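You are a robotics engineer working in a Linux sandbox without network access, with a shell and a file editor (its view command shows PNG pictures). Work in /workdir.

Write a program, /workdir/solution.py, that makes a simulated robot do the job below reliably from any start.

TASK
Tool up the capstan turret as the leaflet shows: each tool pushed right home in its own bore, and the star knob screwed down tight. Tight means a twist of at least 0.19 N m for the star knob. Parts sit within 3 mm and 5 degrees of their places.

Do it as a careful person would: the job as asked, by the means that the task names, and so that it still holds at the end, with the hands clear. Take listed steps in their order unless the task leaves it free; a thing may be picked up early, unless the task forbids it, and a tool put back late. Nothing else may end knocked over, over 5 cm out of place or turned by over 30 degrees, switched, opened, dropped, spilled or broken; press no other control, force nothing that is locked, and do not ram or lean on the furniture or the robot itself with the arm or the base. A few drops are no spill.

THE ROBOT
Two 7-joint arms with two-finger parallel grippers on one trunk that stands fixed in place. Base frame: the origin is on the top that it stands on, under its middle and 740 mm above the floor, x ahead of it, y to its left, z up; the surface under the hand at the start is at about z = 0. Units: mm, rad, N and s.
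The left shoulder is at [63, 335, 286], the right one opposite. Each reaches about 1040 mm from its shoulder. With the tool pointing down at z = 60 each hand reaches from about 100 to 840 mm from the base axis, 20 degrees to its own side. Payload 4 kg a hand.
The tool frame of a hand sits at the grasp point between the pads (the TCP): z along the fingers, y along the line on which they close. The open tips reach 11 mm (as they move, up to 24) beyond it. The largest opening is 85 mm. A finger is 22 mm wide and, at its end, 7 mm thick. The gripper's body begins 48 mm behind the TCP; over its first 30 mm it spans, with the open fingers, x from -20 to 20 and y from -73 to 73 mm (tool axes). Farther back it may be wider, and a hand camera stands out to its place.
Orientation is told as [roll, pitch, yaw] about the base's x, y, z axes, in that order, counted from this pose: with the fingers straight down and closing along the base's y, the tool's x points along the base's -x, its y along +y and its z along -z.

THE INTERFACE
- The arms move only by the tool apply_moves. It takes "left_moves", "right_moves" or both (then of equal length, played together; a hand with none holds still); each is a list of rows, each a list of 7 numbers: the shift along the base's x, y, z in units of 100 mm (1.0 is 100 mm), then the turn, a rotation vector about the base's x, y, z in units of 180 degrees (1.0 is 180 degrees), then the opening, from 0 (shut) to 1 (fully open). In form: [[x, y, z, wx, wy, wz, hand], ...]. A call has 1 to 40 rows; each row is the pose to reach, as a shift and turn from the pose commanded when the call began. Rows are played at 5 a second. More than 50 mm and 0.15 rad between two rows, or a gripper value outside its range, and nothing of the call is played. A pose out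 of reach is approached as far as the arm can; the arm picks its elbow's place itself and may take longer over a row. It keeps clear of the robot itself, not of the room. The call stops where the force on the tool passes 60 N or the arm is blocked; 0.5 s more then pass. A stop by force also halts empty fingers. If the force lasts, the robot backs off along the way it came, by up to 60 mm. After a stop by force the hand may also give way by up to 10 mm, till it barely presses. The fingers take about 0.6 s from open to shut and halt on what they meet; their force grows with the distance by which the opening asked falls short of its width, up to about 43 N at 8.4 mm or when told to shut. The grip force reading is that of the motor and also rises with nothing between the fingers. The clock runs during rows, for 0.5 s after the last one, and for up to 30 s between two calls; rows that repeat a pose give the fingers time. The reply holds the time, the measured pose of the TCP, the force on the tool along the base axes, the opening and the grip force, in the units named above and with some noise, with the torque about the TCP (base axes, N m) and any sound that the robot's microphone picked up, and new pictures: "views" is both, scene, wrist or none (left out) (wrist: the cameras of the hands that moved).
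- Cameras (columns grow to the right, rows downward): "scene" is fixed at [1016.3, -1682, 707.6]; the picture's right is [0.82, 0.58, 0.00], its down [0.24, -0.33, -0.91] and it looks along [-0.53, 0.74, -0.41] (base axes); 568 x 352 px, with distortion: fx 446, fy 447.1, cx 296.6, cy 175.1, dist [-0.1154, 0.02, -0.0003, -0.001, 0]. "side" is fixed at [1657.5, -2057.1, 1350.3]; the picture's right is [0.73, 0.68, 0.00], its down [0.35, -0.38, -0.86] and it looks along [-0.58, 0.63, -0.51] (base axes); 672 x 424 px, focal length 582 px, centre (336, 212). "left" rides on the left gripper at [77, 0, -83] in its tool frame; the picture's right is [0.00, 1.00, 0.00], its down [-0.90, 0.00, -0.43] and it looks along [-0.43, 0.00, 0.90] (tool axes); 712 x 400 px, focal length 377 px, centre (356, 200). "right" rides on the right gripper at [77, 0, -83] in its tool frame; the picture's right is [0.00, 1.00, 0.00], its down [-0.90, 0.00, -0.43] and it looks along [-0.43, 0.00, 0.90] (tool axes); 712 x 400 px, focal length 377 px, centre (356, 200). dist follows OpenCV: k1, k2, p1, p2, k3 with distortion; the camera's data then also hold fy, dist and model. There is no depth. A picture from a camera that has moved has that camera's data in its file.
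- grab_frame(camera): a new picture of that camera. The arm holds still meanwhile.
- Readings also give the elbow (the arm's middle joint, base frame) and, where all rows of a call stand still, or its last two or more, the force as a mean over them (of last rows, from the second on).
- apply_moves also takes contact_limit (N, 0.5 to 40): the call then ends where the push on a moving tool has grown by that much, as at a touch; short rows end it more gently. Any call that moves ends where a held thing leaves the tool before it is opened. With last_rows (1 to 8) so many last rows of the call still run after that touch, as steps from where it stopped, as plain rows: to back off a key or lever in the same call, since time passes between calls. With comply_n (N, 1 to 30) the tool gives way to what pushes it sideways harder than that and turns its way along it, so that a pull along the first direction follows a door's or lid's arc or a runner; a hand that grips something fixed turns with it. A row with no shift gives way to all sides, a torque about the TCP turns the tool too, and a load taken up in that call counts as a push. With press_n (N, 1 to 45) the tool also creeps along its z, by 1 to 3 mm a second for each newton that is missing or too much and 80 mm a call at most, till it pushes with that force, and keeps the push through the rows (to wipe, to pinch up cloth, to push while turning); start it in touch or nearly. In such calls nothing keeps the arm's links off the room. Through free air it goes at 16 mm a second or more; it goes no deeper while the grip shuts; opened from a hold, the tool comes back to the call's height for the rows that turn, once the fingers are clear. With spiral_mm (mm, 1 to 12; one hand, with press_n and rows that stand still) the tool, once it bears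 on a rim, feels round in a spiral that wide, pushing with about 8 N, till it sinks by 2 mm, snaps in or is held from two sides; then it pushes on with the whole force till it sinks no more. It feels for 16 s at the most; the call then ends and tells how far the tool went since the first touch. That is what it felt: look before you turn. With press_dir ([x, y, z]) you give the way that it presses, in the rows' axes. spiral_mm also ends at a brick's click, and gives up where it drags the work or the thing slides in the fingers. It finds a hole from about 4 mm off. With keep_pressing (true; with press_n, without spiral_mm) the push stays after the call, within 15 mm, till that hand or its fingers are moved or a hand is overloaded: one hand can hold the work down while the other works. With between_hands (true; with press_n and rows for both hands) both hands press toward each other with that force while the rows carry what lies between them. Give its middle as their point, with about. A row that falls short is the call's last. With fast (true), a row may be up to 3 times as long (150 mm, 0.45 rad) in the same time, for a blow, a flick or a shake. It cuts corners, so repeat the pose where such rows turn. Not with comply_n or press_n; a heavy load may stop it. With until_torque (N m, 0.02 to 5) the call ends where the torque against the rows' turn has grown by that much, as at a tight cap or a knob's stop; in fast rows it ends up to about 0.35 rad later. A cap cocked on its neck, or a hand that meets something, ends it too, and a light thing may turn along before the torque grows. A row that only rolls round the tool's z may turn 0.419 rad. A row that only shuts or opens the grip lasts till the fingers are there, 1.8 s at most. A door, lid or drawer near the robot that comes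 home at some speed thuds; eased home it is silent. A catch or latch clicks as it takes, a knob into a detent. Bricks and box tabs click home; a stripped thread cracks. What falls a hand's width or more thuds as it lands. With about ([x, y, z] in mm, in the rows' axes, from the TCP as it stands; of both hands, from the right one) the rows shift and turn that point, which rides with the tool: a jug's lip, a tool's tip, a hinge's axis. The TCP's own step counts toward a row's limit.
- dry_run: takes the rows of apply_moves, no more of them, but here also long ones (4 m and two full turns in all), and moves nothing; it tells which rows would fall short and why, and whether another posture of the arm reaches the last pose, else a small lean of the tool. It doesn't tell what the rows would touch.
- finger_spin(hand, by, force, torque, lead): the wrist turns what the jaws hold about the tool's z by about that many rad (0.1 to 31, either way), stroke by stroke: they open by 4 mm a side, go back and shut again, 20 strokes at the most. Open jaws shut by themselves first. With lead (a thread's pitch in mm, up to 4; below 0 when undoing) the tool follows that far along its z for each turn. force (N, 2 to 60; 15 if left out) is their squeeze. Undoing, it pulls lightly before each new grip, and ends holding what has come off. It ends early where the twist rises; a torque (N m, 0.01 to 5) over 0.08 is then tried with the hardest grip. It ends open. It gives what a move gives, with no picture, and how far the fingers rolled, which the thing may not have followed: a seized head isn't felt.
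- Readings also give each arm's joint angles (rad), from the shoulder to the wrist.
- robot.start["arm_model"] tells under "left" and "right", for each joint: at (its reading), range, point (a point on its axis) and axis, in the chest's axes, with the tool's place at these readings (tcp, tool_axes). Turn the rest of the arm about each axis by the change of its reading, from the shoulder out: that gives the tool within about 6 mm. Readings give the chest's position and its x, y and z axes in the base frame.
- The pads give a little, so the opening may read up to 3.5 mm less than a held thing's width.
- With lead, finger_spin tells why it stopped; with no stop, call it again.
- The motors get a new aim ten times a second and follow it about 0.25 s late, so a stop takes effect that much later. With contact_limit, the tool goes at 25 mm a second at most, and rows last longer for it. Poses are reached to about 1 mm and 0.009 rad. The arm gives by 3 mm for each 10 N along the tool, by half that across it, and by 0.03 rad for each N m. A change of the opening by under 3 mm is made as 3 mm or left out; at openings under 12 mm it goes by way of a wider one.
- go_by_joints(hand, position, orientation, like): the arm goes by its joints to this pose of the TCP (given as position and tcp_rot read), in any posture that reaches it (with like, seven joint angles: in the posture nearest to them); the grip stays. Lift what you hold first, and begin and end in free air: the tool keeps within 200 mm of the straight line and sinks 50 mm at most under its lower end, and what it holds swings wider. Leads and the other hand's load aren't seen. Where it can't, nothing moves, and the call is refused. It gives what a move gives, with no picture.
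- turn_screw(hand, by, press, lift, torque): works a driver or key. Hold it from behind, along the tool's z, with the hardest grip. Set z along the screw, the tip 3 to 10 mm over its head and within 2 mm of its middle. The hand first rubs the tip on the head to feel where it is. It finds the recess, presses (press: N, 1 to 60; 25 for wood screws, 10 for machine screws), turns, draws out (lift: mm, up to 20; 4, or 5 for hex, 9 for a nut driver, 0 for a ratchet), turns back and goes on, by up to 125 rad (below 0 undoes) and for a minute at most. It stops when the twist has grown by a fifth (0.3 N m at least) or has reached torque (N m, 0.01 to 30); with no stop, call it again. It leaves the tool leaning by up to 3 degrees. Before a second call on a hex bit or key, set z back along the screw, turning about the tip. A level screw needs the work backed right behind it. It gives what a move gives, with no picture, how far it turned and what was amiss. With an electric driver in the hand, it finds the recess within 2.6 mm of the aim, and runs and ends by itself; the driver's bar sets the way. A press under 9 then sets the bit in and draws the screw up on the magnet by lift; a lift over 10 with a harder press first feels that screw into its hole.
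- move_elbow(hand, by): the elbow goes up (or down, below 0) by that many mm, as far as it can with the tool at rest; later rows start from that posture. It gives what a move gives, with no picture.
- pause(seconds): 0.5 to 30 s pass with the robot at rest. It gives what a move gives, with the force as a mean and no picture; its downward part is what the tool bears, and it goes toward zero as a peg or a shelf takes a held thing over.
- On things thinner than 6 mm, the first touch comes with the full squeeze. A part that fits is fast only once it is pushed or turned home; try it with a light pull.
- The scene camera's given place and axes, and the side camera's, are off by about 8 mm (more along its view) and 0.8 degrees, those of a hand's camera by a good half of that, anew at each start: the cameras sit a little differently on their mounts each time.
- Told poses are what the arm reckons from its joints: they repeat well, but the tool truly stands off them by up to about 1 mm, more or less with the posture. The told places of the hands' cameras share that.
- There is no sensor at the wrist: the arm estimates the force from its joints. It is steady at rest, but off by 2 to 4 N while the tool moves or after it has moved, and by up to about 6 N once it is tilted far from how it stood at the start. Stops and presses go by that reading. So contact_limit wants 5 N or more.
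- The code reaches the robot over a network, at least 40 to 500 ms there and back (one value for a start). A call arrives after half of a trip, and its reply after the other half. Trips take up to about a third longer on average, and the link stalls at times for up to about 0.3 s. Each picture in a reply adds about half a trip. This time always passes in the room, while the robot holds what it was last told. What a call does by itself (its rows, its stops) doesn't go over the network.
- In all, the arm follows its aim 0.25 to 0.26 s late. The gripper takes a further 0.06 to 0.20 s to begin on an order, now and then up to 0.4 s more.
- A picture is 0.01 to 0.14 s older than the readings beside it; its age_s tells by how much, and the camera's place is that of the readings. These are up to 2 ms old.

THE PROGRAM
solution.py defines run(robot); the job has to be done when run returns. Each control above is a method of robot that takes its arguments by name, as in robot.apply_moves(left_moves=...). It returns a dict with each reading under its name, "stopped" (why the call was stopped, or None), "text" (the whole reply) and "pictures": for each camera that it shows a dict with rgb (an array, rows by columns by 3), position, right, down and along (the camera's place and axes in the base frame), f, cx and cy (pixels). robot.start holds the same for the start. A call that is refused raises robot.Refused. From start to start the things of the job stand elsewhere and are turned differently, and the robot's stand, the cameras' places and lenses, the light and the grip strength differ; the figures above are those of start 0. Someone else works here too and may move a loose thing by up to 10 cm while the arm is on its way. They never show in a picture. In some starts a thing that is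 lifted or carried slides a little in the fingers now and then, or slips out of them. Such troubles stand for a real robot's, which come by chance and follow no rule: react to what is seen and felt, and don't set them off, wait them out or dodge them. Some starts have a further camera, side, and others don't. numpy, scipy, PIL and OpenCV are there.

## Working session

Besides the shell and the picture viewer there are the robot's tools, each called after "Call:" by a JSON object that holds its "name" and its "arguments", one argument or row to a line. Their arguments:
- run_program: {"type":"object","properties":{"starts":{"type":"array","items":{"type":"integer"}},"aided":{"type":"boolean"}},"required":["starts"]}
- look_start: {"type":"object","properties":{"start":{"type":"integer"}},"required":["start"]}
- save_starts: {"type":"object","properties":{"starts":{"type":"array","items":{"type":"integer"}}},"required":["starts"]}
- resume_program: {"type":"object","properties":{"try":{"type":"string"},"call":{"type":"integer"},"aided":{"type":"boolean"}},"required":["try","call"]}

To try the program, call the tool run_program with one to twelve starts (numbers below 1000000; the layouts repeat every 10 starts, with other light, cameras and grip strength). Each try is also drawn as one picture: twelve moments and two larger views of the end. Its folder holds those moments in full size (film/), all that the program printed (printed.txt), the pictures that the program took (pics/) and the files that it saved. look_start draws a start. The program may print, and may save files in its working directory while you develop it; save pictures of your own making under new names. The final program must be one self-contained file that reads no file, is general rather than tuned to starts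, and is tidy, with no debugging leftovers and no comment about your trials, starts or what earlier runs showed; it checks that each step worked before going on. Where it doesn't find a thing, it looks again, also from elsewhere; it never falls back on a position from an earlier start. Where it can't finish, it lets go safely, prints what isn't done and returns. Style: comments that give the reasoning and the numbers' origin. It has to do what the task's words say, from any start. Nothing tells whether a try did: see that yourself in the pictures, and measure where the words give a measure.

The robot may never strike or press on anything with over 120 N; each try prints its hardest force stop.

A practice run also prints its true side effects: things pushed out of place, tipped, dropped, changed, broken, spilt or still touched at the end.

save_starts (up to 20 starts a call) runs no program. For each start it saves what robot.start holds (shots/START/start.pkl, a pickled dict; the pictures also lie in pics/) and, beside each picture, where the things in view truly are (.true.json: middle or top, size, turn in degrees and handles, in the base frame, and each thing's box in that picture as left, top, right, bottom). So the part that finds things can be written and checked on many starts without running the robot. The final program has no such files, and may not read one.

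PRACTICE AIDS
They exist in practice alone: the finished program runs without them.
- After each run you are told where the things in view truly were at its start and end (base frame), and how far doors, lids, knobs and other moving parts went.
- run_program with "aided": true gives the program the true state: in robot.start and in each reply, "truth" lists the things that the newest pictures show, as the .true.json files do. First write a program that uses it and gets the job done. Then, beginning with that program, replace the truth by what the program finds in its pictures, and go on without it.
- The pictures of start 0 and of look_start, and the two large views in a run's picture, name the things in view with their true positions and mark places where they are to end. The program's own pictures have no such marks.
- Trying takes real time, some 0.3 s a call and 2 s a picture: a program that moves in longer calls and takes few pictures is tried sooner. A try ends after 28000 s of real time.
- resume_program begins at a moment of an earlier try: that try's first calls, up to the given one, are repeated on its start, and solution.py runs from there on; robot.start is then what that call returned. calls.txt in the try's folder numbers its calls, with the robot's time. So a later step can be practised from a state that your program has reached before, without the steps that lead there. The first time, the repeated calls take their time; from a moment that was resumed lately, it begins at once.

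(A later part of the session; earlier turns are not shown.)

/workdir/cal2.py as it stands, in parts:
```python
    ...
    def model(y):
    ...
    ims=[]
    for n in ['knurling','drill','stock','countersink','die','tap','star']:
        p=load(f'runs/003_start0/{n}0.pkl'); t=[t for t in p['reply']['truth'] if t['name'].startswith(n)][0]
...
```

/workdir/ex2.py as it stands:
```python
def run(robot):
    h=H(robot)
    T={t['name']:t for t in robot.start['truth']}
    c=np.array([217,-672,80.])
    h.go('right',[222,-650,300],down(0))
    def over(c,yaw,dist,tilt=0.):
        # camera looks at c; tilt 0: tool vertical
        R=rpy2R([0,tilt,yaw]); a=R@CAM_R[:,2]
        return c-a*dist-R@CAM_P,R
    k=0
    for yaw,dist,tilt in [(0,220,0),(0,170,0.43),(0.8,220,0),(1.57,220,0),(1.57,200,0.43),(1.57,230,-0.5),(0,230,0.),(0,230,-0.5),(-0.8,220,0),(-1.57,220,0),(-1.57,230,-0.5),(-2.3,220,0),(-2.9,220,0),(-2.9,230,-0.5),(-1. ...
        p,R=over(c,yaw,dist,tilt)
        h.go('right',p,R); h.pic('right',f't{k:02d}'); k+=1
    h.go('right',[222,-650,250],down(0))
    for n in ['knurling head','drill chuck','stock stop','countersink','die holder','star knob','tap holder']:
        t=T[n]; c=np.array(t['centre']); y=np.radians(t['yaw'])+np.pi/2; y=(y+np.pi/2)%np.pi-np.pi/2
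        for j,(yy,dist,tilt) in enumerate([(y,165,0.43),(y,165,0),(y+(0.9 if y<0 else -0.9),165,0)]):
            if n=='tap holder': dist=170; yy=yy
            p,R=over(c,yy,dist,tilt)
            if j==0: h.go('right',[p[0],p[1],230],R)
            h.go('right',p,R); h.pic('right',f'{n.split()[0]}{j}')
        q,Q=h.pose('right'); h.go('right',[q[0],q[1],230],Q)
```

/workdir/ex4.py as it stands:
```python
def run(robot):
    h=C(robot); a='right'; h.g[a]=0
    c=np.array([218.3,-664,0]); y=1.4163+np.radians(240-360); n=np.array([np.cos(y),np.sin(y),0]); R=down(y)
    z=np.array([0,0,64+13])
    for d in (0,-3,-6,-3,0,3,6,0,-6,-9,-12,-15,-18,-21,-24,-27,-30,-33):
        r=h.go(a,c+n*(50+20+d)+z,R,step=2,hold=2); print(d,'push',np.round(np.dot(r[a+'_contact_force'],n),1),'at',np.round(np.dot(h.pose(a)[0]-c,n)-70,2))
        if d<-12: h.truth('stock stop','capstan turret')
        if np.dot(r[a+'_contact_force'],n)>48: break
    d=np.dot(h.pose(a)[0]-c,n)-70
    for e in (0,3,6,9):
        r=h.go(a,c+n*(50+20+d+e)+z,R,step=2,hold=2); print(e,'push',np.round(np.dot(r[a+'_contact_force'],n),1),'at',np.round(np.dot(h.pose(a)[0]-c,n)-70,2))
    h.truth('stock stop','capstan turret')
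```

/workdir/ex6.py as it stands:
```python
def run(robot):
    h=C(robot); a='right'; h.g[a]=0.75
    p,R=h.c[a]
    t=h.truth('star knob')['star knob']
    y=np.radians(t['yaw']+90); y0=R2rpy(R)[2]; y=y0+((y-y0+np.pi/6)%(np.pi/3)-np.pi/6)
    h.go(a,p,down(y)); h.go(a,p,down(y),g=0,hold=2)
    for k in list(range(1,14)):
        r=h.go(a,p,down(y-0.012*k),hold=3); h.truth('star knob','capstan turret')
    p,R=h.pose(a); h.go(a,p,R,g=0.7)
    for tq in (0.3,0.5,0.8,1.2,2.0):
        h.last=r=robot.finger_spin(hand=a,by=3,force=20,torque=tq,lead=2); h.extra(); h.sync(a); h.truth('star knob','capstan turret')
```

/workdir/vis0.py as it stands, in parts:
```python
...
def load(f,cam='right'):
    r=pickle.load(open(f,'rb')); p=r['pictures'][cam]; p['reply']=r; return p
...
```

View /workdir/tmp/m.png

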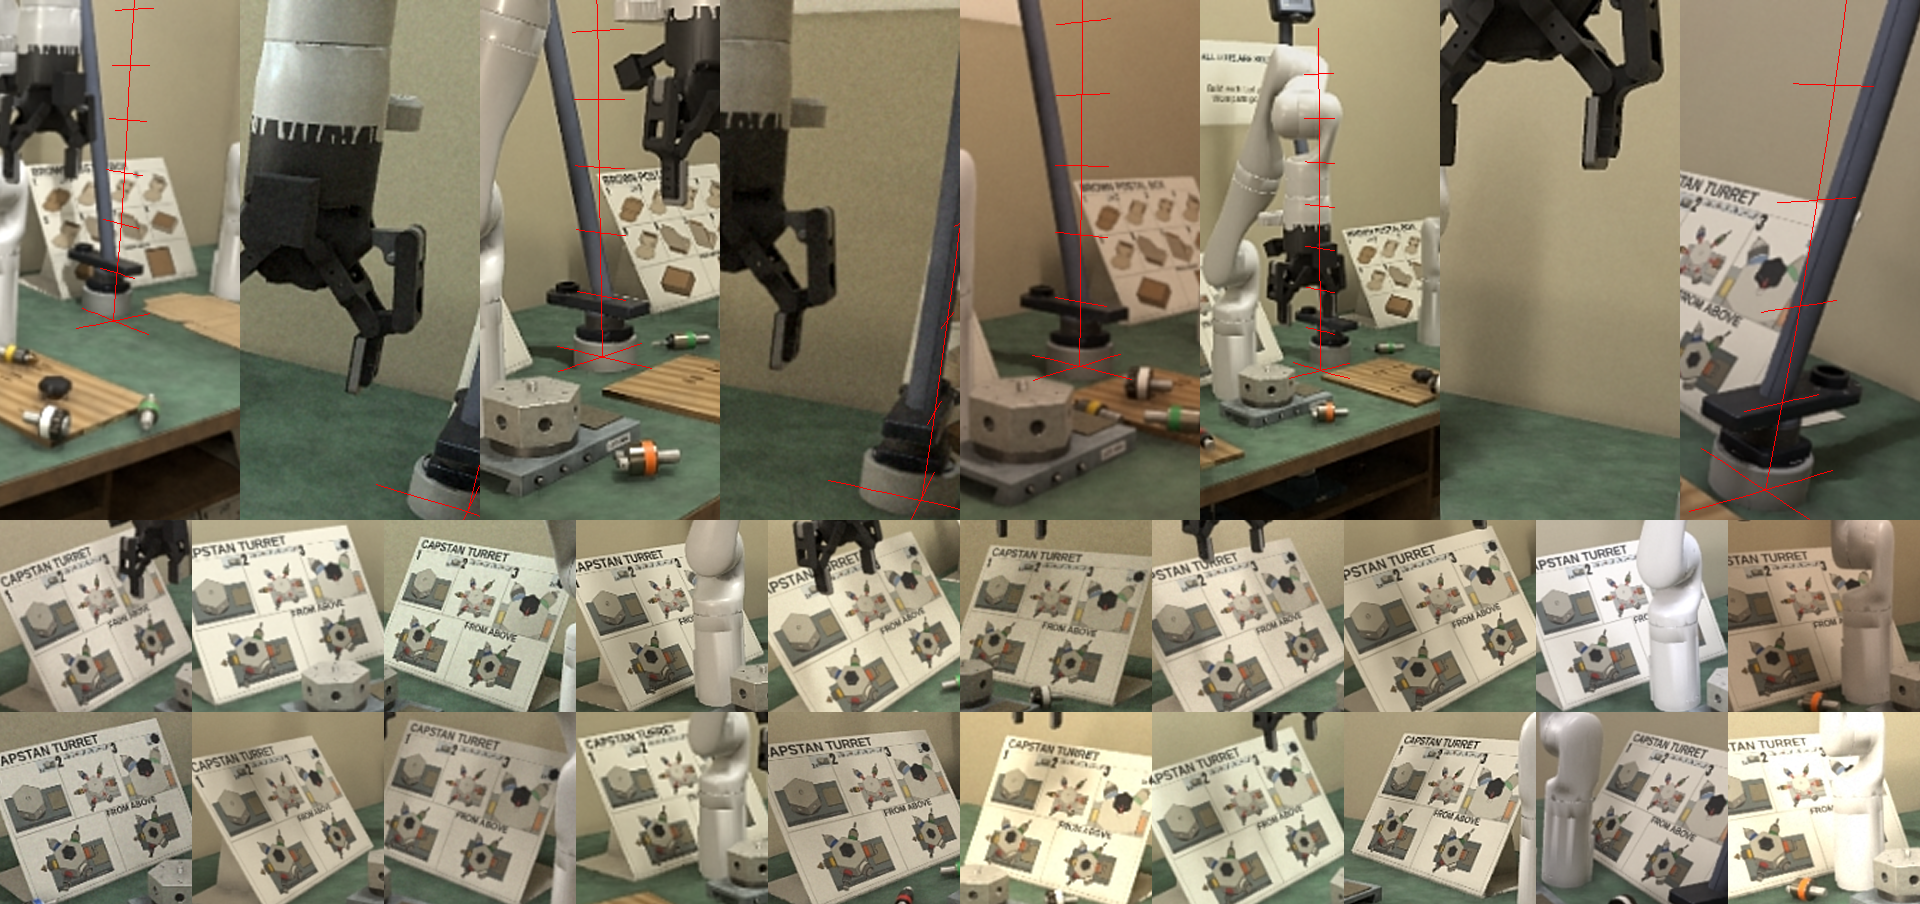

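```bash
mkdir -p /workdir/src; cd /workdir/src; cat > a_head.py <<'EOF'
"""Tool up the capstan turret: six tools into their bores, then the star knob.

Units are mm, rad and N, in the robot's base frame unless said otherwise.
"""
from collections import namedtuple

import cv2
import numpy as np
from scipy.optimize import least_squares
from scipy.spatial.transform import Rotation

X, Y, Z = np.eye(3)

# ------------------------------------------------------------------ the parts
# All sizes are measured on the parts in close, calibrated pictures.

# The turret's frame: origin on the bench under the stud, x along the slide
# toward its brass plate.
HEX_FLAT, HEX_TOP, HEX_FOOT = 50.0, 88.0, 40.0  # half across flats; heights
BORE_Z, STUD_R, STUD_TOP = 64.0, 6.0, 98.0
SLIDE = (-80.0, 130.0, 58.0, 25.0)  # from x, to x, half width, top
PLATE = (70.5, 125.5, 33.5, 29.0)
THREAD_PITCH = 2.0

# A tool is turned about one axis. s runs along it from the shoulder (the face
# that meets the turret) toward the working end; all have the same shank and,
# just behind the shoulder, a coloured band.
SHANK_LENGTH, SHANK_R, BAND = 28.0, 8.0, (3.0, 15.0)
Tool = namedtuple("Tool", "bore colour radius body nose")
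# bore: its number on the turret, as the leaflet has it. body: where the plain
# cylinder ends. nose: the pieces beyond that, as (s from, r from, s to, r to).
TOOLS = {
    "stock stop": Tool(1, "red", 12.7, 40, [(40, 6, 54, 6), (54, 9, 62, 9)]),
    "countersink": Tool(2, "yellow", 13.5, 34, [(34, 5, 42, 5), (44, 10, 58, 0.5)]),
    "drill chuck": Tool(3, "blue", 16.5, 36, [(36, 16, 50, 7), (50, 2.5, 62, 0.8)]),
    "tap holder": Tool(4, "green", 14.5, 38, [(38, 9.5, 46, 9.5), (46, 3, 74, 3)]),
    "knurling head": Tool(5, "orange", 18.5, 34, []),
    "die holder": Tool(6, "white", 20.5, 30, [(30, 12.5, 34, 12.5)]),
}

# The knob's frame: origin under its hub, z up, x through a hollow of the star.
KNOB = "star knob"
KNOB_TOP, STAR_FOOT, HUB_R, STAR_R, STAR_FLATS = 26.0, 11.0, 12.0, 24.7, 45.0

BOARD_HALF, BOARD_TOP = (110.0, 140.0), 12.0
LEAFLET_HALF, LEAFLET_TOP, LEAFLET_LEAN = 210.0, 265.0, 0.53


class Trouble(Exception):
    """A step did not work; the text says why."""


# ------------------------------------------------------------------- geometry

def unit(v):
    v = np.asarray(v, float)
    return v / np.linalg.norm(v, axis=-1, keepdims=True)


def turn(vector):
    """Rotation matrices for rotation vectors of any leading shape."""
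    vector = np.asarray(vector, float)
    flat = Rotation.from_rotvec(vector.reshape(-1, 3)).as_matrix()
    return flat.reshape(vector.shape[:-1] + (3, 3))


def about(axis, angle):
    """Rotation matrices about a unit axis, for angles of any shape."""
    k = np.cross(np.eye(3), axis)
    angle = np.asarray(angle, float)[..., None, None]
    return np.eye(3) + np.sin(angle) * k + (1 - np.cos(angle)) * (k @ k)


def heading(angle):
    """Level unit vectors at these angles from the x axis."""
    angle = np.asarray(angle, float)
    return np.stack([np.cos(angle), np.sin(angle), 0 * angle], -1)


def wrap(angle, period=2 * np.pi):
    return (angle + period / 2) % period - period / 2


def pose(position=(0, 0, 0), axes=np.eye(3)):
    """4 x 4 transforms from positions and axes (either may be a batch)."""
    position, axes = np.asarray(position, float), np.asarray(axes, float)
    shape = np.broadcast_shapes(position.shape[:-1], axes.shape[:-2])
    t = np.zeros(shape + (4, 4))
    t[..., :3, :3], t[..., :3, 3], t[..., 3, 3] = axes, position, 1
    return t


def inverse(t):
    back = np.swapaxes(t[..., :3, :3], -1, -2)
    return pose(-(back @ t[..., :3, 3:])[..., 0], back)


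def shifted(t, by):
    return pose(t[..., :3, 3] + by, t[..., :3, :3])


def place(t, points):
    """Points (n x 3) given in the frames t, in the frame that t is given in."""
    return points @ np.swapaxes(t[..., :3, :3], -1, -2) + t[..., None, :3, 3]


def difference(a, b):
    """The shift and the rotation vector that lead from pose a to pose b."""
    spin = Rotation.from_matrix(b[:3, :3] @ a[:3, :3].T).as_rotvec()
    return b[:3, 3] - a[:3, 3], spin


def between(a, b, step, angle):
    """Poses on the straight way from a to b, no farther apart than given."""
    shift, spin = difference(a, b)
    n = int(max(np.linalg.norm(shift) / step, np.linalg.norm(spin) / angle)) + 1
    t = np.arange(1, n + 1)[:, None] / n
    return pose(a[:3, 3] + t * shift, turn(t * spin) @ a[:3, :3])


def along(origin, axis):
    """The frame of a lying tool: x along its axis, y level."""
    side = unit(np.cross(Z, axis))
    return pose(origin, np.stack([unit(axis), side, np.cross(unit(axis), side)], -1))


def seat(turret, name):
    """The frame of this tool when it is home. The bores count clockwise, and
    bore 5 looks along the slide, toward the plate."""
    angle = (5 - TOOLS[name].bore) * np.pi / 3
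    return turret @ pose(HEX_FLAT * heading(angle) + BORE_Z * Z, about(Z, angle))


EOF
cat > b_kin.py <<'EOF'
# ----------------------------------------------------------------- kinematics

FINGERS_DOWN = np.diag([-1.0, 1.0, -1.0])  # the tool's axes at orientation zero
LENS = pose([77, 0, -83], np.stack([Y, -0.9023 * X - 0.4311 * Z, -0.4311 * X + 0.9023 * Z], -1))


class Kinematics:
    """One arm, from robot.start["arm_model"]: a ball shoulder, an elbow and a
    ball wrist, but for offsets of a few mm between the links."""

    SWIVELS = np.radians([0, -15, 15, -30, 30, -50, 50])  # 0: elbow straight up
    LIMIT_MARGIN = np.array([0.15, 0.15, 0.15, 0.04, 0.15, 0.08, 0.2])

    def __init__(self, model, chest):
        # Undo the readings: at all joints zero the arm stands straight up.
        t, points, axes = pose(chest), [], []
        for point, axis, angle in zip(np.array(model["point"]), unit(model["axis"]), model["at"]):
            points.append(place(t, point[None])[0])
            axes.append(t[:3, :3] @ axis)
            back = about(axis, -angle)
            t = t @ pose(point - back @ point, back)
        tcp = t @ pose(model["tcp"], Rotation.from_matrix(np.transpose(model["tool_axes"])).as_matrix())
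        side = unit(axes[1] * [1, 1, 0])
        self.axes = np.stack([np.cross(side, Z), side, Z], -1)
        self.signs = np.sign([a @ (side if i % 2 else Z) for i, a in enumerate(axes)])
        self.foot = points[0]
        self.links = np.diff(points + [tcp[:3, 3]], axis=0) @ self.axes
        self.tool = self.axes.T @ tcp[:3, :3]
        self.shoulder = np.array([*points[0][:2], points[1][2]])
        self.upper, self.fore, self.wrist = self.links[1:].reshape(3, 2, 3)[..., 2].sum(1)
        self.low, self.high = np.transpose(model["range"])

    def forward(self, q):
        """The tool's poses and the places of the seven joints."""
        axes, points = self.axes, [np.broadcast_to(self.foot, np.shape(q)[:-1] + (3,))]
        for i, angle in enumerate(np.moveaxis(q * self.signs, -1, 0)):
            axes = axes @ about(Y if i % 2 else Z, angle)
            points.append(points[-1] + axes @ self.links[i])
        return pose(points[-1], axes @ self.tool), np.stack(points[:-1], -2)

    def _ideal(self, position, axes, swivel):
        """Closed-form angles of the arm without its offsets, and whether it reaches."""
        to_wrist = (position - self.wrist * axes[..., 2] - self.shoulder) @ self.axes
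        reach, line = np.linalg.norm(to_wrist, axis=-1), unit(to_wrist)
        cos_elbow = (reach ** 2 - self.upper ** 2 - self.fore ** 2) / (2 * self.upper * self.fore)
        elbow = np.arccos(np.clip(cos_elbow, -1, 1))
        rise = np.arctan2(self.fore * np.sin(elbow), self.upper + self.fore * np.cos(elbow))[..., None]
        up = unit(Z - line * line[..., 2:])
        out = up * np.cos(swivel)[..., None] + np.cross(line, up) * np.sin(swivel)[..., None]
        upper, hinge = line * np.cos(rise) + out * np.sin(rise), np.cross(out, line)
        arm = np.stack([np.cross(hinge, upper), hinge, upper], -1)
        hand = np.swapaxes(arm @ about(Y, elbow), -1, -2) @ self.axes.T @ axes @ self.tool.T

        def euler(m):
            return [np.arctan2(m[..., 1, 2], m[..., 0, 2]), np.arccos(np.clip(m[..., 2, 2], -1, 1)),
                    np.arctan2(m[..., 2, 1], -m[..., 2, 0])]

        angles = np.stack(euler(arm) + [elbow] + euler(hand), -1)
        # A ball joint has two solutions: take the one that twists its link least.
        for first, twist in ((0, 2), (4, 4)):
            other = angles[..., first:first + 3] * [1, -1, 1] + [np.pi, 0, np.pi]
            flip = np.abs(angles[..., twist, None]) > np.pi / 2
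            angles[..., first:first + 3] = np.where(flip, wrap(other), angles[..., first:first + 3])
        return angles * self.signs, cos_elbow < 0.97  # not quite stretched

    def postures(self, poses):
        """For each pose and swivel: the joint angles, and a cost that grows
        toward the joints' ends and is infinite where the pose isn't reached."""
        wanted, axes = poses[..., None, :3, 3], poses[..., None, :3, :3]
        aim = wanted
        for _ in range(3):  # aim off by what the offsets add
            q, reached = self._ideal(aim, axes, self.SWIVELS)
            miss = wanted - self.forward(q)[0][..., :3, 3]
            aim = aim + miss
        room = np.minimum(q - self.low, self.high - q) - self.LIMIT_MARGIN
        cost = (np.clip(1 - room / 0.35, 0, 1) ** 2).sum(-1) + self.SWIVELS ** 2
        fine = reached & (room > 0).all(-1) & (np.linalg.norm(miss, axis=-1) < 6)
        return q, np.where(fine, cost, np.inf)

    def follow(self, paths):
        """As postures, for paths (..., steps, 4, 4) that are to be followed
        with one swivel and without a jump of any joint."""
        q, cost = self.postures(paths)
        jumps = (np.abs(np.diff(q, axis=-3)) > 1.3).any((-1, -3))
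        return np.swapaxes(q, -2, -3), np.where(jumps, np.inf, cost.max(-2))


EOF
cat > c_world.py <<'EOF'
# ------------------------------------------------------------------ obstacles
# What stands still is made of boxes and rods, what moves of balls (x, y, z, r).

class Box:
    def __init__(self, frame, low, high):
        self.frame = frame @ pose((np.array(low) + high) / 2)
        self.half = (np.array(high, float) - low) / 2
        self.centre, self.size = self.frame[:3, 3], np.linalg.norm(self.half)

    def distance(self, points):
        d = np.abs((points - self.centre) @ self.frame[:3, :3]) - self.half
        return np.linalg.norm(np.maximum(d, 0), axis=-1) + np.minimum(d.max(-1), 0)


class Rod:
    def __init__(self, a, b, radius):
        self.centre, self.axis = np.add(a, b) / 2, unit(np.subtract(b, a))
        self.half, self.radius = np.linalg.norm(np.subtract(b, a)) / 2, radius
        self.size = np.hypot(self.half, radius)

    def distance(self, points):
        v = points - self.centre
        s = v @ self.axis
        off = np.sqrt(np.maximum((v * v).sum(-1) - s * s, 0)) - self.radius
        end = np.abs(s) - self.half
        return np.hypot(np.maximum(off, 0), np.maximum(end, 0)) + np.minimum(np.maximum(off, end), 0)


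def clearance(solids, frames, balls, enough=40.0):
    """For each frame, the least gap between the balls that ride with it and
    the solids. Gaps beyond `enough` aren't told apart."""
    points = place(frames, balls[:, :3])
    flat = points.reshape(-1, *points.shape[-2:])
    middle = flat.mean(1)
    extent = (np.linalg.norm(flat[0] - middle[0], axis=1) + balls[:, 3]).max()
    gap = np.full(len(flat), enough)
    for solid in solids:
        near = solid.distance(middle) < extent + enough
        if near.any():
            gap[near] = np.minimum(gap[near], (solid.distance(flat[near]) - balls[:, 3]).min(-1))
    return gap.reshape(points.shape[:-2])


def finger_tip(width):
    """How far the tips reach beyond the TCP: 11 mm open and 24 mm shut, on the
    arc of the fingers' 57 mm links."""
    return 24 - 0.93 * (57 - np.sqrt(57 ** 2 - (width / 2 - 5) ** 2))


def hand_balls(width):
    """The hand at this opening, in its tool frame, as measured in pictures
    that the other hand took of it."""
    tip, balls = finger_tip(width), []
    for side in (-1, 1):
        # The pads are 22 x 38 mm and 7 mm thick; 8 mm up, their backs begin.
        for back, thick in ((1, 7), (5, 7), (10, 13), (17, 13), (24, 14), (31, 14), (38, 15)):
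            balls += [(x, side * (width / 2 + y), tip - back, 1)
                      for x in (-10, -5, 0, 5, 10) for y in (1, thick - 1)]
        knuckle = np.array([width / 2 + 21, tip - 48])
        elbow = np.array([56 + 0.1 * width, -66 - 0.22 * width])
        for y, z in [*np.linspace(knuckle, elbow, 4), (width / 2 + 6, tip - 52)]:
            balls += [(x, side * y, z, 10) for x in (-8, 8)]
        balls += [(0, side * 22, -72, 22), (79, side * 9, -100, 20), (62, side * 25, -152, 24)]
    balls += [(0, 0, z, 40) for z in (-125, -160, -200, -240)]
    balls += [(-43, 0, -96, 20), (-43, 0, -112, 20), (52, 0, -117, 12)]
    return np.array(balls, float)


def profile(name):
    """All pieces of a tool as (s from, r from, s to, r to)."""
    tool = TOOLS[name]
    wheels = [(34, 16.5, 46, 16.5)] if name == "knurling head" else []
    return [(-SHANK_LENGTH, SHANK_R, 0, SHANK_R), (0, tool.radius, tool.body, tool.radius),
            *tool.nose, *wheels]


def part_solids(name, frame):
    if name == KNOB:
        return [Rod(*place(frame, np.outer(z, Z)), r)
                for z, r in (((0, STAR_FOOT), HUB_R), ((STAR_FOOT, KNOB_TOP), STAR_R))]
    return [Rod(*place(frame, np.outer((s0, s1), X)), max(r0, r1)) for s0, r0, s1, r1 in profile(name)]


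def part_balls(name):
    """A carried part in its own frame: rings of points round its pieces."""
    ring = heading(np.arange(12) * np.pi / 6)
    if name == KNOB:
        points = [ring * r + z * Z for z, r in ((0, HUB_R), (STAR_FOOT, STAR_R), (KNOB_TOP, STAR_R))]
    else:
        points = [np.roll(ring, 1, axis=1) * r + s * X for s0, r0, s1, r1 in profile(name)
                  for s, r in np.linspace((s0, r0), (s1, r1), 3)]
    return np.pad(np.vstack(points), ((0, 0), (0, 1)))


def carried(balls, frame):
    """Balls of a part that sits at this frame in the hand, in the tool frame."""
    return np.column_stack([place(frame, balls[:, :3]), balls[:, 3]])


def turret_solids(turret):
    corner = HEX_FLAT * np.tan(np.pi / 6)
    solids = [Box(turret @ pose(axes=about(Z, k * np.pi / 3)),
                  (-HEX_FLAT, -corner, 0), (HEX_FLAT, corner, HEX_TOP)) for k in range(3)]
    solids += [Box(turret, (x0, -half, 0), (x1, half, top)) for x0, x1, half, top in (SLIDE, PLATE)]
    return solids + [Rod(*place(turret, np.outer((HEX_TOP, STUD_TOP), Z)), STUD_R)]


def leaflet_solid(leaflet):
    """The leaflet's frame is at the middle of its foot, x toward the reader."""
    slant = LEAFLET_TOP / np.cos(LEAFLET_LEAN)
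    return Box(leaflet @ pose(axes=about(Y, -LEAFLET_LEAN)),
               (-150, -LEAFLET_HALF, -50), (0, LEAFLET_HALF, slant))


BENCH = Box(pose(), (-2000, -2000, -500), (2000, 2000, 0))
# The robot's own camera mast, and all behind it that no link needs to go into.
TRUNK = [Rod((0, 0, 0), (0, 0, 75), 50), Box(pose(), (-115, -30, 70), (80, 30, 110)),
         Rod((0, 0, 100), (-170, 0, 1000), 30), Box(pose(), (-600, -2000, 0), (-230, 2000, 2000))]
LINK_R = 48.0


def arm_balls(joints):
    """Balls along upper arm and forearm, from the places of the joints."""
    t = np.linspace(0, 1, 7)[:, None]
    links = [joints[..., a, None, :] * (1 - t) + joints[..., b, None, :] * t
             for a, b in ((2, 3), (3, 5), (5, 6))]
    return np.concatenate(links, -2)


EOF
cat > d_hand.py <<'EOF'
# --------------------------------------------------------------------- motion

OPEN = 85.0


class Arm:
    """One arm with its hand: what it was told, what it reads, and its moves."""

    def __init__(self, robot, side):
        self.robot, self.side, self.reply = robot, side, robot.start
        self.model = Kinematics(robot.start["arm_model"][side], robot.start["chest position"])
        self.column = Rod(self.model.shoulder * [1, 1, 0], self.model.shoulder + 50 * Z, LINK_R)
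        self.aim, self.opening = self.pose, min(self.width, OPEN)
        self.mount = np.zeros(6)  # how the camera sits off its told place: shift, turn

    def reading(self, name):
        return np.array(self.reply[f"{self.side}_{name}"], float)

    @property
    def pose(self):
        spin = Rotation.from_euler("xyz", self.reading("tcp_rot")).as_matrix()
        return pose(self.reading("position"), spin @ FINGERS_DOWN)

    @property
    def joints(self):
        return self.reading("joint angles")

    @property
    def width(self):
        return float(self.reading("grip_width"))

    def solids(self):
        """This arm as an obstacle to the other one."""
        tcp, joints = self.model.forward(self.joints)
        tip = place(tcp, 24 * Z[None])[0]
        return [self.column, Rod(joints[1], joints[3], LINK_R), Rod(joints[3], joints[5], LINK_R),
                Rod(joints[5], tip, 100)]

    def rows(self, poses):
        rows = []
        for t in poses:
            shift, spin = difference(self.aim, t)
            rows.append([*(shift / 100).tolist(), *(spin / np.pi).tolist(), float(self.opening / OPEN)])
        return rows

    def call(self, control, **arguments):
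        """Use a control after which the arm's own command is not known."""
        self.reply = getattr(self.robot, control)(**arguments)
        self.aim = self.pose
        return self.reply

    def reaches(self, goal):
        rows = self.rows(between(self.aim, goal, 25, 0.12))
        return "would fall short" not in self.robot.dry_run(**{self.side + "_moves": rows})["text"]

    def move(self, goal, step=25.0, rest=0, **options):
        """Go straight to a pose, `step` mm to a row, and stay `rest` rows.
        Returns why the arm stopped early, if it did."""
        poses = list(between(self.aim, goal, step, min(0.12, step / 100))) + [goal] * rest
        for first in range(0, len(poses), 40):
            part = poses[first:first + 40]
            self.call("apply_moves", **{self.side + "_moves": self.rows(part)}, **options)
            if self.reply["stopped"] or "press_n" in options:
                return self.reply["stopped"]
            self.aim = part[-1]
        return None

    def reach(self, goal, step=25.0):
        """A move through free air that has to arrive."""
        stopped = self.move(goal, step)
        shift, spin = difference(self.pose, goal)
        if stopped or np.linalg.norm(shift) > 5 or np.linalg.norm(spin) > 0.04:
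            self.aim = self.pose
            raise Trouble(f"the hand did not get where it should ({stopped or 'out of reach'})")

    def settle(self, goal, step=25.0):
        """Reach a pose, then take out what the readings show to be left."""
        self.reach(goal, step)
        self.aim = self.pose
        self.reach(goal, step)

    def grip(self, opening):
        self.opening = float(np.clip(opening, 0, OPEN))
        self.move(self.aim)

    def _gap(self, a, b, solids, balls):
        """The least gap along the straight way between two postures."""
        q = np.linspace(a, b, int(np.abs(b - a).max() / 0.06) + 2)
        tcp, joints = self.model.forward(q)
        links = min(solid.distance(arm_balls(joints)).min() for solid in solids) - LINK_R
        return min(links, clearance(solids + [self.column], tcp, balls).min())

    def route(self, goal, solids, balls):
        """Postures that lead to the goal, straight if that is clear, else over
        postures in the free space before the shoulder."""
        start = self.joints
        # The ends themselves may lie closer to things than the way should.
        need = min(25.0, *(self._gap(q, q, solids, balls) - 6 for q in (start, goal)))
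        if self._gap(start, goal, solids, balls) >= need:
            return [goal]
        for share in (0.35, 0.7, 1.0):
            # Joints 2 to 6 of a hand that hangs 400 mm out and 330 mm up.
            raised = np.array([0, 0.27, 0, 1.5, 0, 1.37, 0]) * self.model.signs
            blend = np.array([0, 1, 1, 1, 1, 1, 0]) * share
            a, b = (q + blend * (raised - q) for q in (start, goal))
            for way in ([(a + b) / 2], [a, b]):
                way = [start, *way, goal]
                if all(self._gap(p, q, solids, balls) >= need for p, q in zip(way, way[1:])):
                    return way[1:]
        return None

    def travel(self, route, goal):
        """Follow a route of postures and end at the pose `goal`. Short legs keep
        the arm close to the way that was checked."""
        way = [self.joints]
        for q in route:
            legs = int(np.abs((q - way[-1]) / [0.8, 0.5, 0.8, 0.8, 1.0, 1.0, 3.2]).max()) + 1
            way += list(np.linspace(way[-1], q, legs + 1)[1:])
        for q in way[1:]:
            t = goal if q is way[-1] else self.model.forward(q)[0]
            angles = Rotation.from_matrix(t[:3, :3] @ FINGERS_DOWN).as_euler("xyz")
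            try:
                self.call("go_by_joints", hand=self.side, position=t[:3, 3].tolist(),
                          orientation=angles.tolist(), like=q.tolist())
            except self.robot.Refused as refusal:
                raise Trouble(f"the arm finds no way ({refusal})") from None
            if self.reply["stopped"]:
                raise Trouble(f"the arm stopped on its way ({self.reply['stopped']})")


EOF
cd ..; cat > t_kin.py <<'EOF'
exec(''.join(open(f'src/{f}.py').read() for f in ('a_head','b_kin','c_world','d_hand')))
import pickle,time
np.set_printoptions(suppress=True,precision=3,linewidth=160)
for s in (0,3):
  st=pickle.load(open(f'shots/{s}/start.pkl','rb'))
  for side in ('right','left'):
    k=Kinematics(st['arm_model'][side],st['chest position'])
    print(k.signs,k.upper,k.fore,k.wrist,k.shoulder,k.axes[:,1]); print(k.links.tolist() if s==0 and side=='right' else '')
    print(k.forward(np.array(st[side+'_joint angles']))[0][:3,3],st[side+'_position'])
k=Kinematics(st['arm_model']['right'],st['chest position'])
print(k.forward(np.array([0.534, 0.827, 1.367, 2.138, -0.977, 1.059, -1.723]))[0][:3,3],[396.2,-443.7,98])
print(k.forward(np.array([0.068, 0.311, -0.691, 2.531, 0.527, 0.572, -3.054]))[0][:3,3],[212.2,-252,95.7])
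print(k.forward(np.array([0, 0.27, 0, 1.5, 0, 1.37, 0])*k.signs)[0])
t=pose([300,-600,100],FINGERS_DOWN); q,c=k.postures(t); print(q,c,k.forward(q)[0][:,:3,3])
t0=time.time(); k.postures(np.tile(t,(1000,1,1))); print(time.time()-t0)
for z in (26,77,112):
  for r in (100,120,140,160,180,200,220,240,700,720,740,760,780):
    ok=[a for a in range(-40,41,2) if np.isfinite(k.postures(pose([60+r,-330,z],about(Y,np.radians(a))@about(Z,0)@FINGERS_DOWN))[1].min())]
    print(z,r,(min(ok),max(ok)) if ok else None,end=' | ')
  print()
EOF
python3 t_kin.py
```

```text
[ 1.  1. -1.  1. -1.  1. -1.] 420.810688412312 314.3350954949776 309.5001701582987 [  60.  -329.9  285.7] [-0.  1.  0.]
[[-0.002399986212151417, -5.381449083663903, 128.3], [0.025324377396574747, -6.366633423795958, 210.45924863859727], [-0.025206982080748733, 6.388360488676375, 210.35143977371473], [0.011638201003108483, 6.3749086010169576, 208.47218136931588], [0.06174019575670465, 0.1400034677313208, 105.86291412566175], [-0.02280572022016757, 0.21199472417761392, 167.4001628975791], [-0.07915332427947257, 0.04088098253465809, 142.10000726071962]]
[ 208.95  -781.463  291.65 ] [208.8, -781.6, 291.8]
[-1.  1.  1.  1.  1.  1.  1.] 420.79912957948505 314.3889467318644 309.5001732601619 [ 60.  330.1 285.7] [-0.  1.  0.]

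[542.537 -20.892 284.015] [543.0, -21.0, 284.5]
[ 1.  1. -1.  1. -1.  1. -1.] 420.80229446973453 314.37925593759905 309.50006721893203 [  59.9 -330.   285.9] [-0.  1.  0.]

[ 456.936 -382.696  334.961] [457.0, -383.2, 334.8]
[-1.  1.  1.  1.  1.  1.  1.] 420.78590151735887 314.3449155855765 309.499950292284 [ 59.9 330.  285.9] [-0.  1.  0.]

[541.418  44.352 297.354] [541.4, 44.6, 297.6]
[ 396.392 -444.013   98.296] [396.2, -443.7, 98]
[ 211.961 -251.934   95.61 ] [212.2, -252, 95.7]
[[   1.       0.       0.001  480.667]
 [   0.      -1.       0.    -328.511]
 [   0.001   -0.      -1.     319.719]
 [   0.       0.       0.       1.   ]]Traceback (most recent call last):
  File "/workdir/t_kin.py", line 14, in <module>
    t=pose([300,-600,100],FINGERS_DOWN); q,c=k.postures(t); print(q,c,k.forward(q)[0][:,:3,3])
                                             ~~~~~~~~~~^^^
  File "<string>", line 205, in postures
  File "<string>", line 191, in _ideal
    raise ValueError('all input arrays must have the same shape')
ValueError: all input arrays must have the same shape
```

```bash
cd /workdir; python3 - <<'EOF'
s=open('src/b_kin.py').read()
s=s.replace("        aim = wanted\n","        aim = wanted + np.zeros((len(self.SWIVELS), 3))\n")
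open('src/b_kin.py','w').write(s)
EOF
sed -i 's/about(Z,0)@FINGERS/about(Z,1.5)@FINGERS/' t_kin.py; python3 t_kin.py | tail -22
```

```text
[ 211.961 -251.934   95.61 ] [212.2, -252, 95.7]
[[   1.       0.       0.001  480.667]
 [   0.      -1.       0.    -328.511]
 [   0.001   -0.      -1.     319.719]
 [   0.       0.       0.       1.   ]]
[[-0.848  0.442 -0.     2.085  0.     0.615 -2.294]
 [-0.433  0.478  0.558  2.1   -0.405  0.668 -1.878]
 [-1.239  0.508 -0.53   2.07   0.41   0.666 -2.705]
 [-0.158  0.6    0.981  2.109 -0.708  0.806 -1.559]
 [-1.486  0.642 -0.92   2.062  0.728  0.799 -3.022]
 [ 0.007  0.823  1.352  2.114 -0.961  1.061 -1.285]
 [-1.638  0.872 -1.276  2.058  1.005  1.05   2.984]] [0.    0.069 0.398 0.274   inf 0.762   inf] [[ 300.    -600.     100.   ]
 [ 300.003 -600.002  100.   ]
 [ 299.998 -599.997  100.   ]
 [ 300.006 -600.006  100.001]
 [ 299.995 -599.994  100.   ]
 [ 300.003 -600.009  100.001]
 [ 299.993 -599.996  100.   ]]
0.03325676918029785
26 100 (30, 40) | 26 120 (26, 40) | 26 140 (22, 40) | 26 160 (18, 40) | 26 180 (14, 40) | 26 200 (10, 40) | 26 220 (6, 40) | 26 240 (2, 40) | 26 700 (-40, 4) | 26 720 (-40, 0) | 26 740 (-40, -4) | 26 760 (-40, -6) | 26 780 (-40, -10) | 
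77 100 (28, 40) | 77 120 (22, 40) | 77 140 (18, 40) | 77 160 (14, 40) | 77 180 (10, 40) | 77 200 (6, 40) | 77 220 (2, 40) | 77 240 (-2, 40) | 77 700 (-40, 4) | 77 720 (-40, 0) | 77 740 (-40, -4) | 77 760 (-40, -8) | 77 780 (-40, -12) | 
112 100 (24, 40) | 112 120 (20, 40) | 112 140 (14, 40) | 112 160 (10, 40) | 112 180 (6, 40) | 112 200 (2, 40) | 112 220 (-2, 40) | 112 240 (-4, 40) | 112 700 (-40, 2) | 112 720 (-40, -2) | 112 740 (-40, -6) | 112 760 (-40, -8) | 112 780 (-40, -12) | 
```

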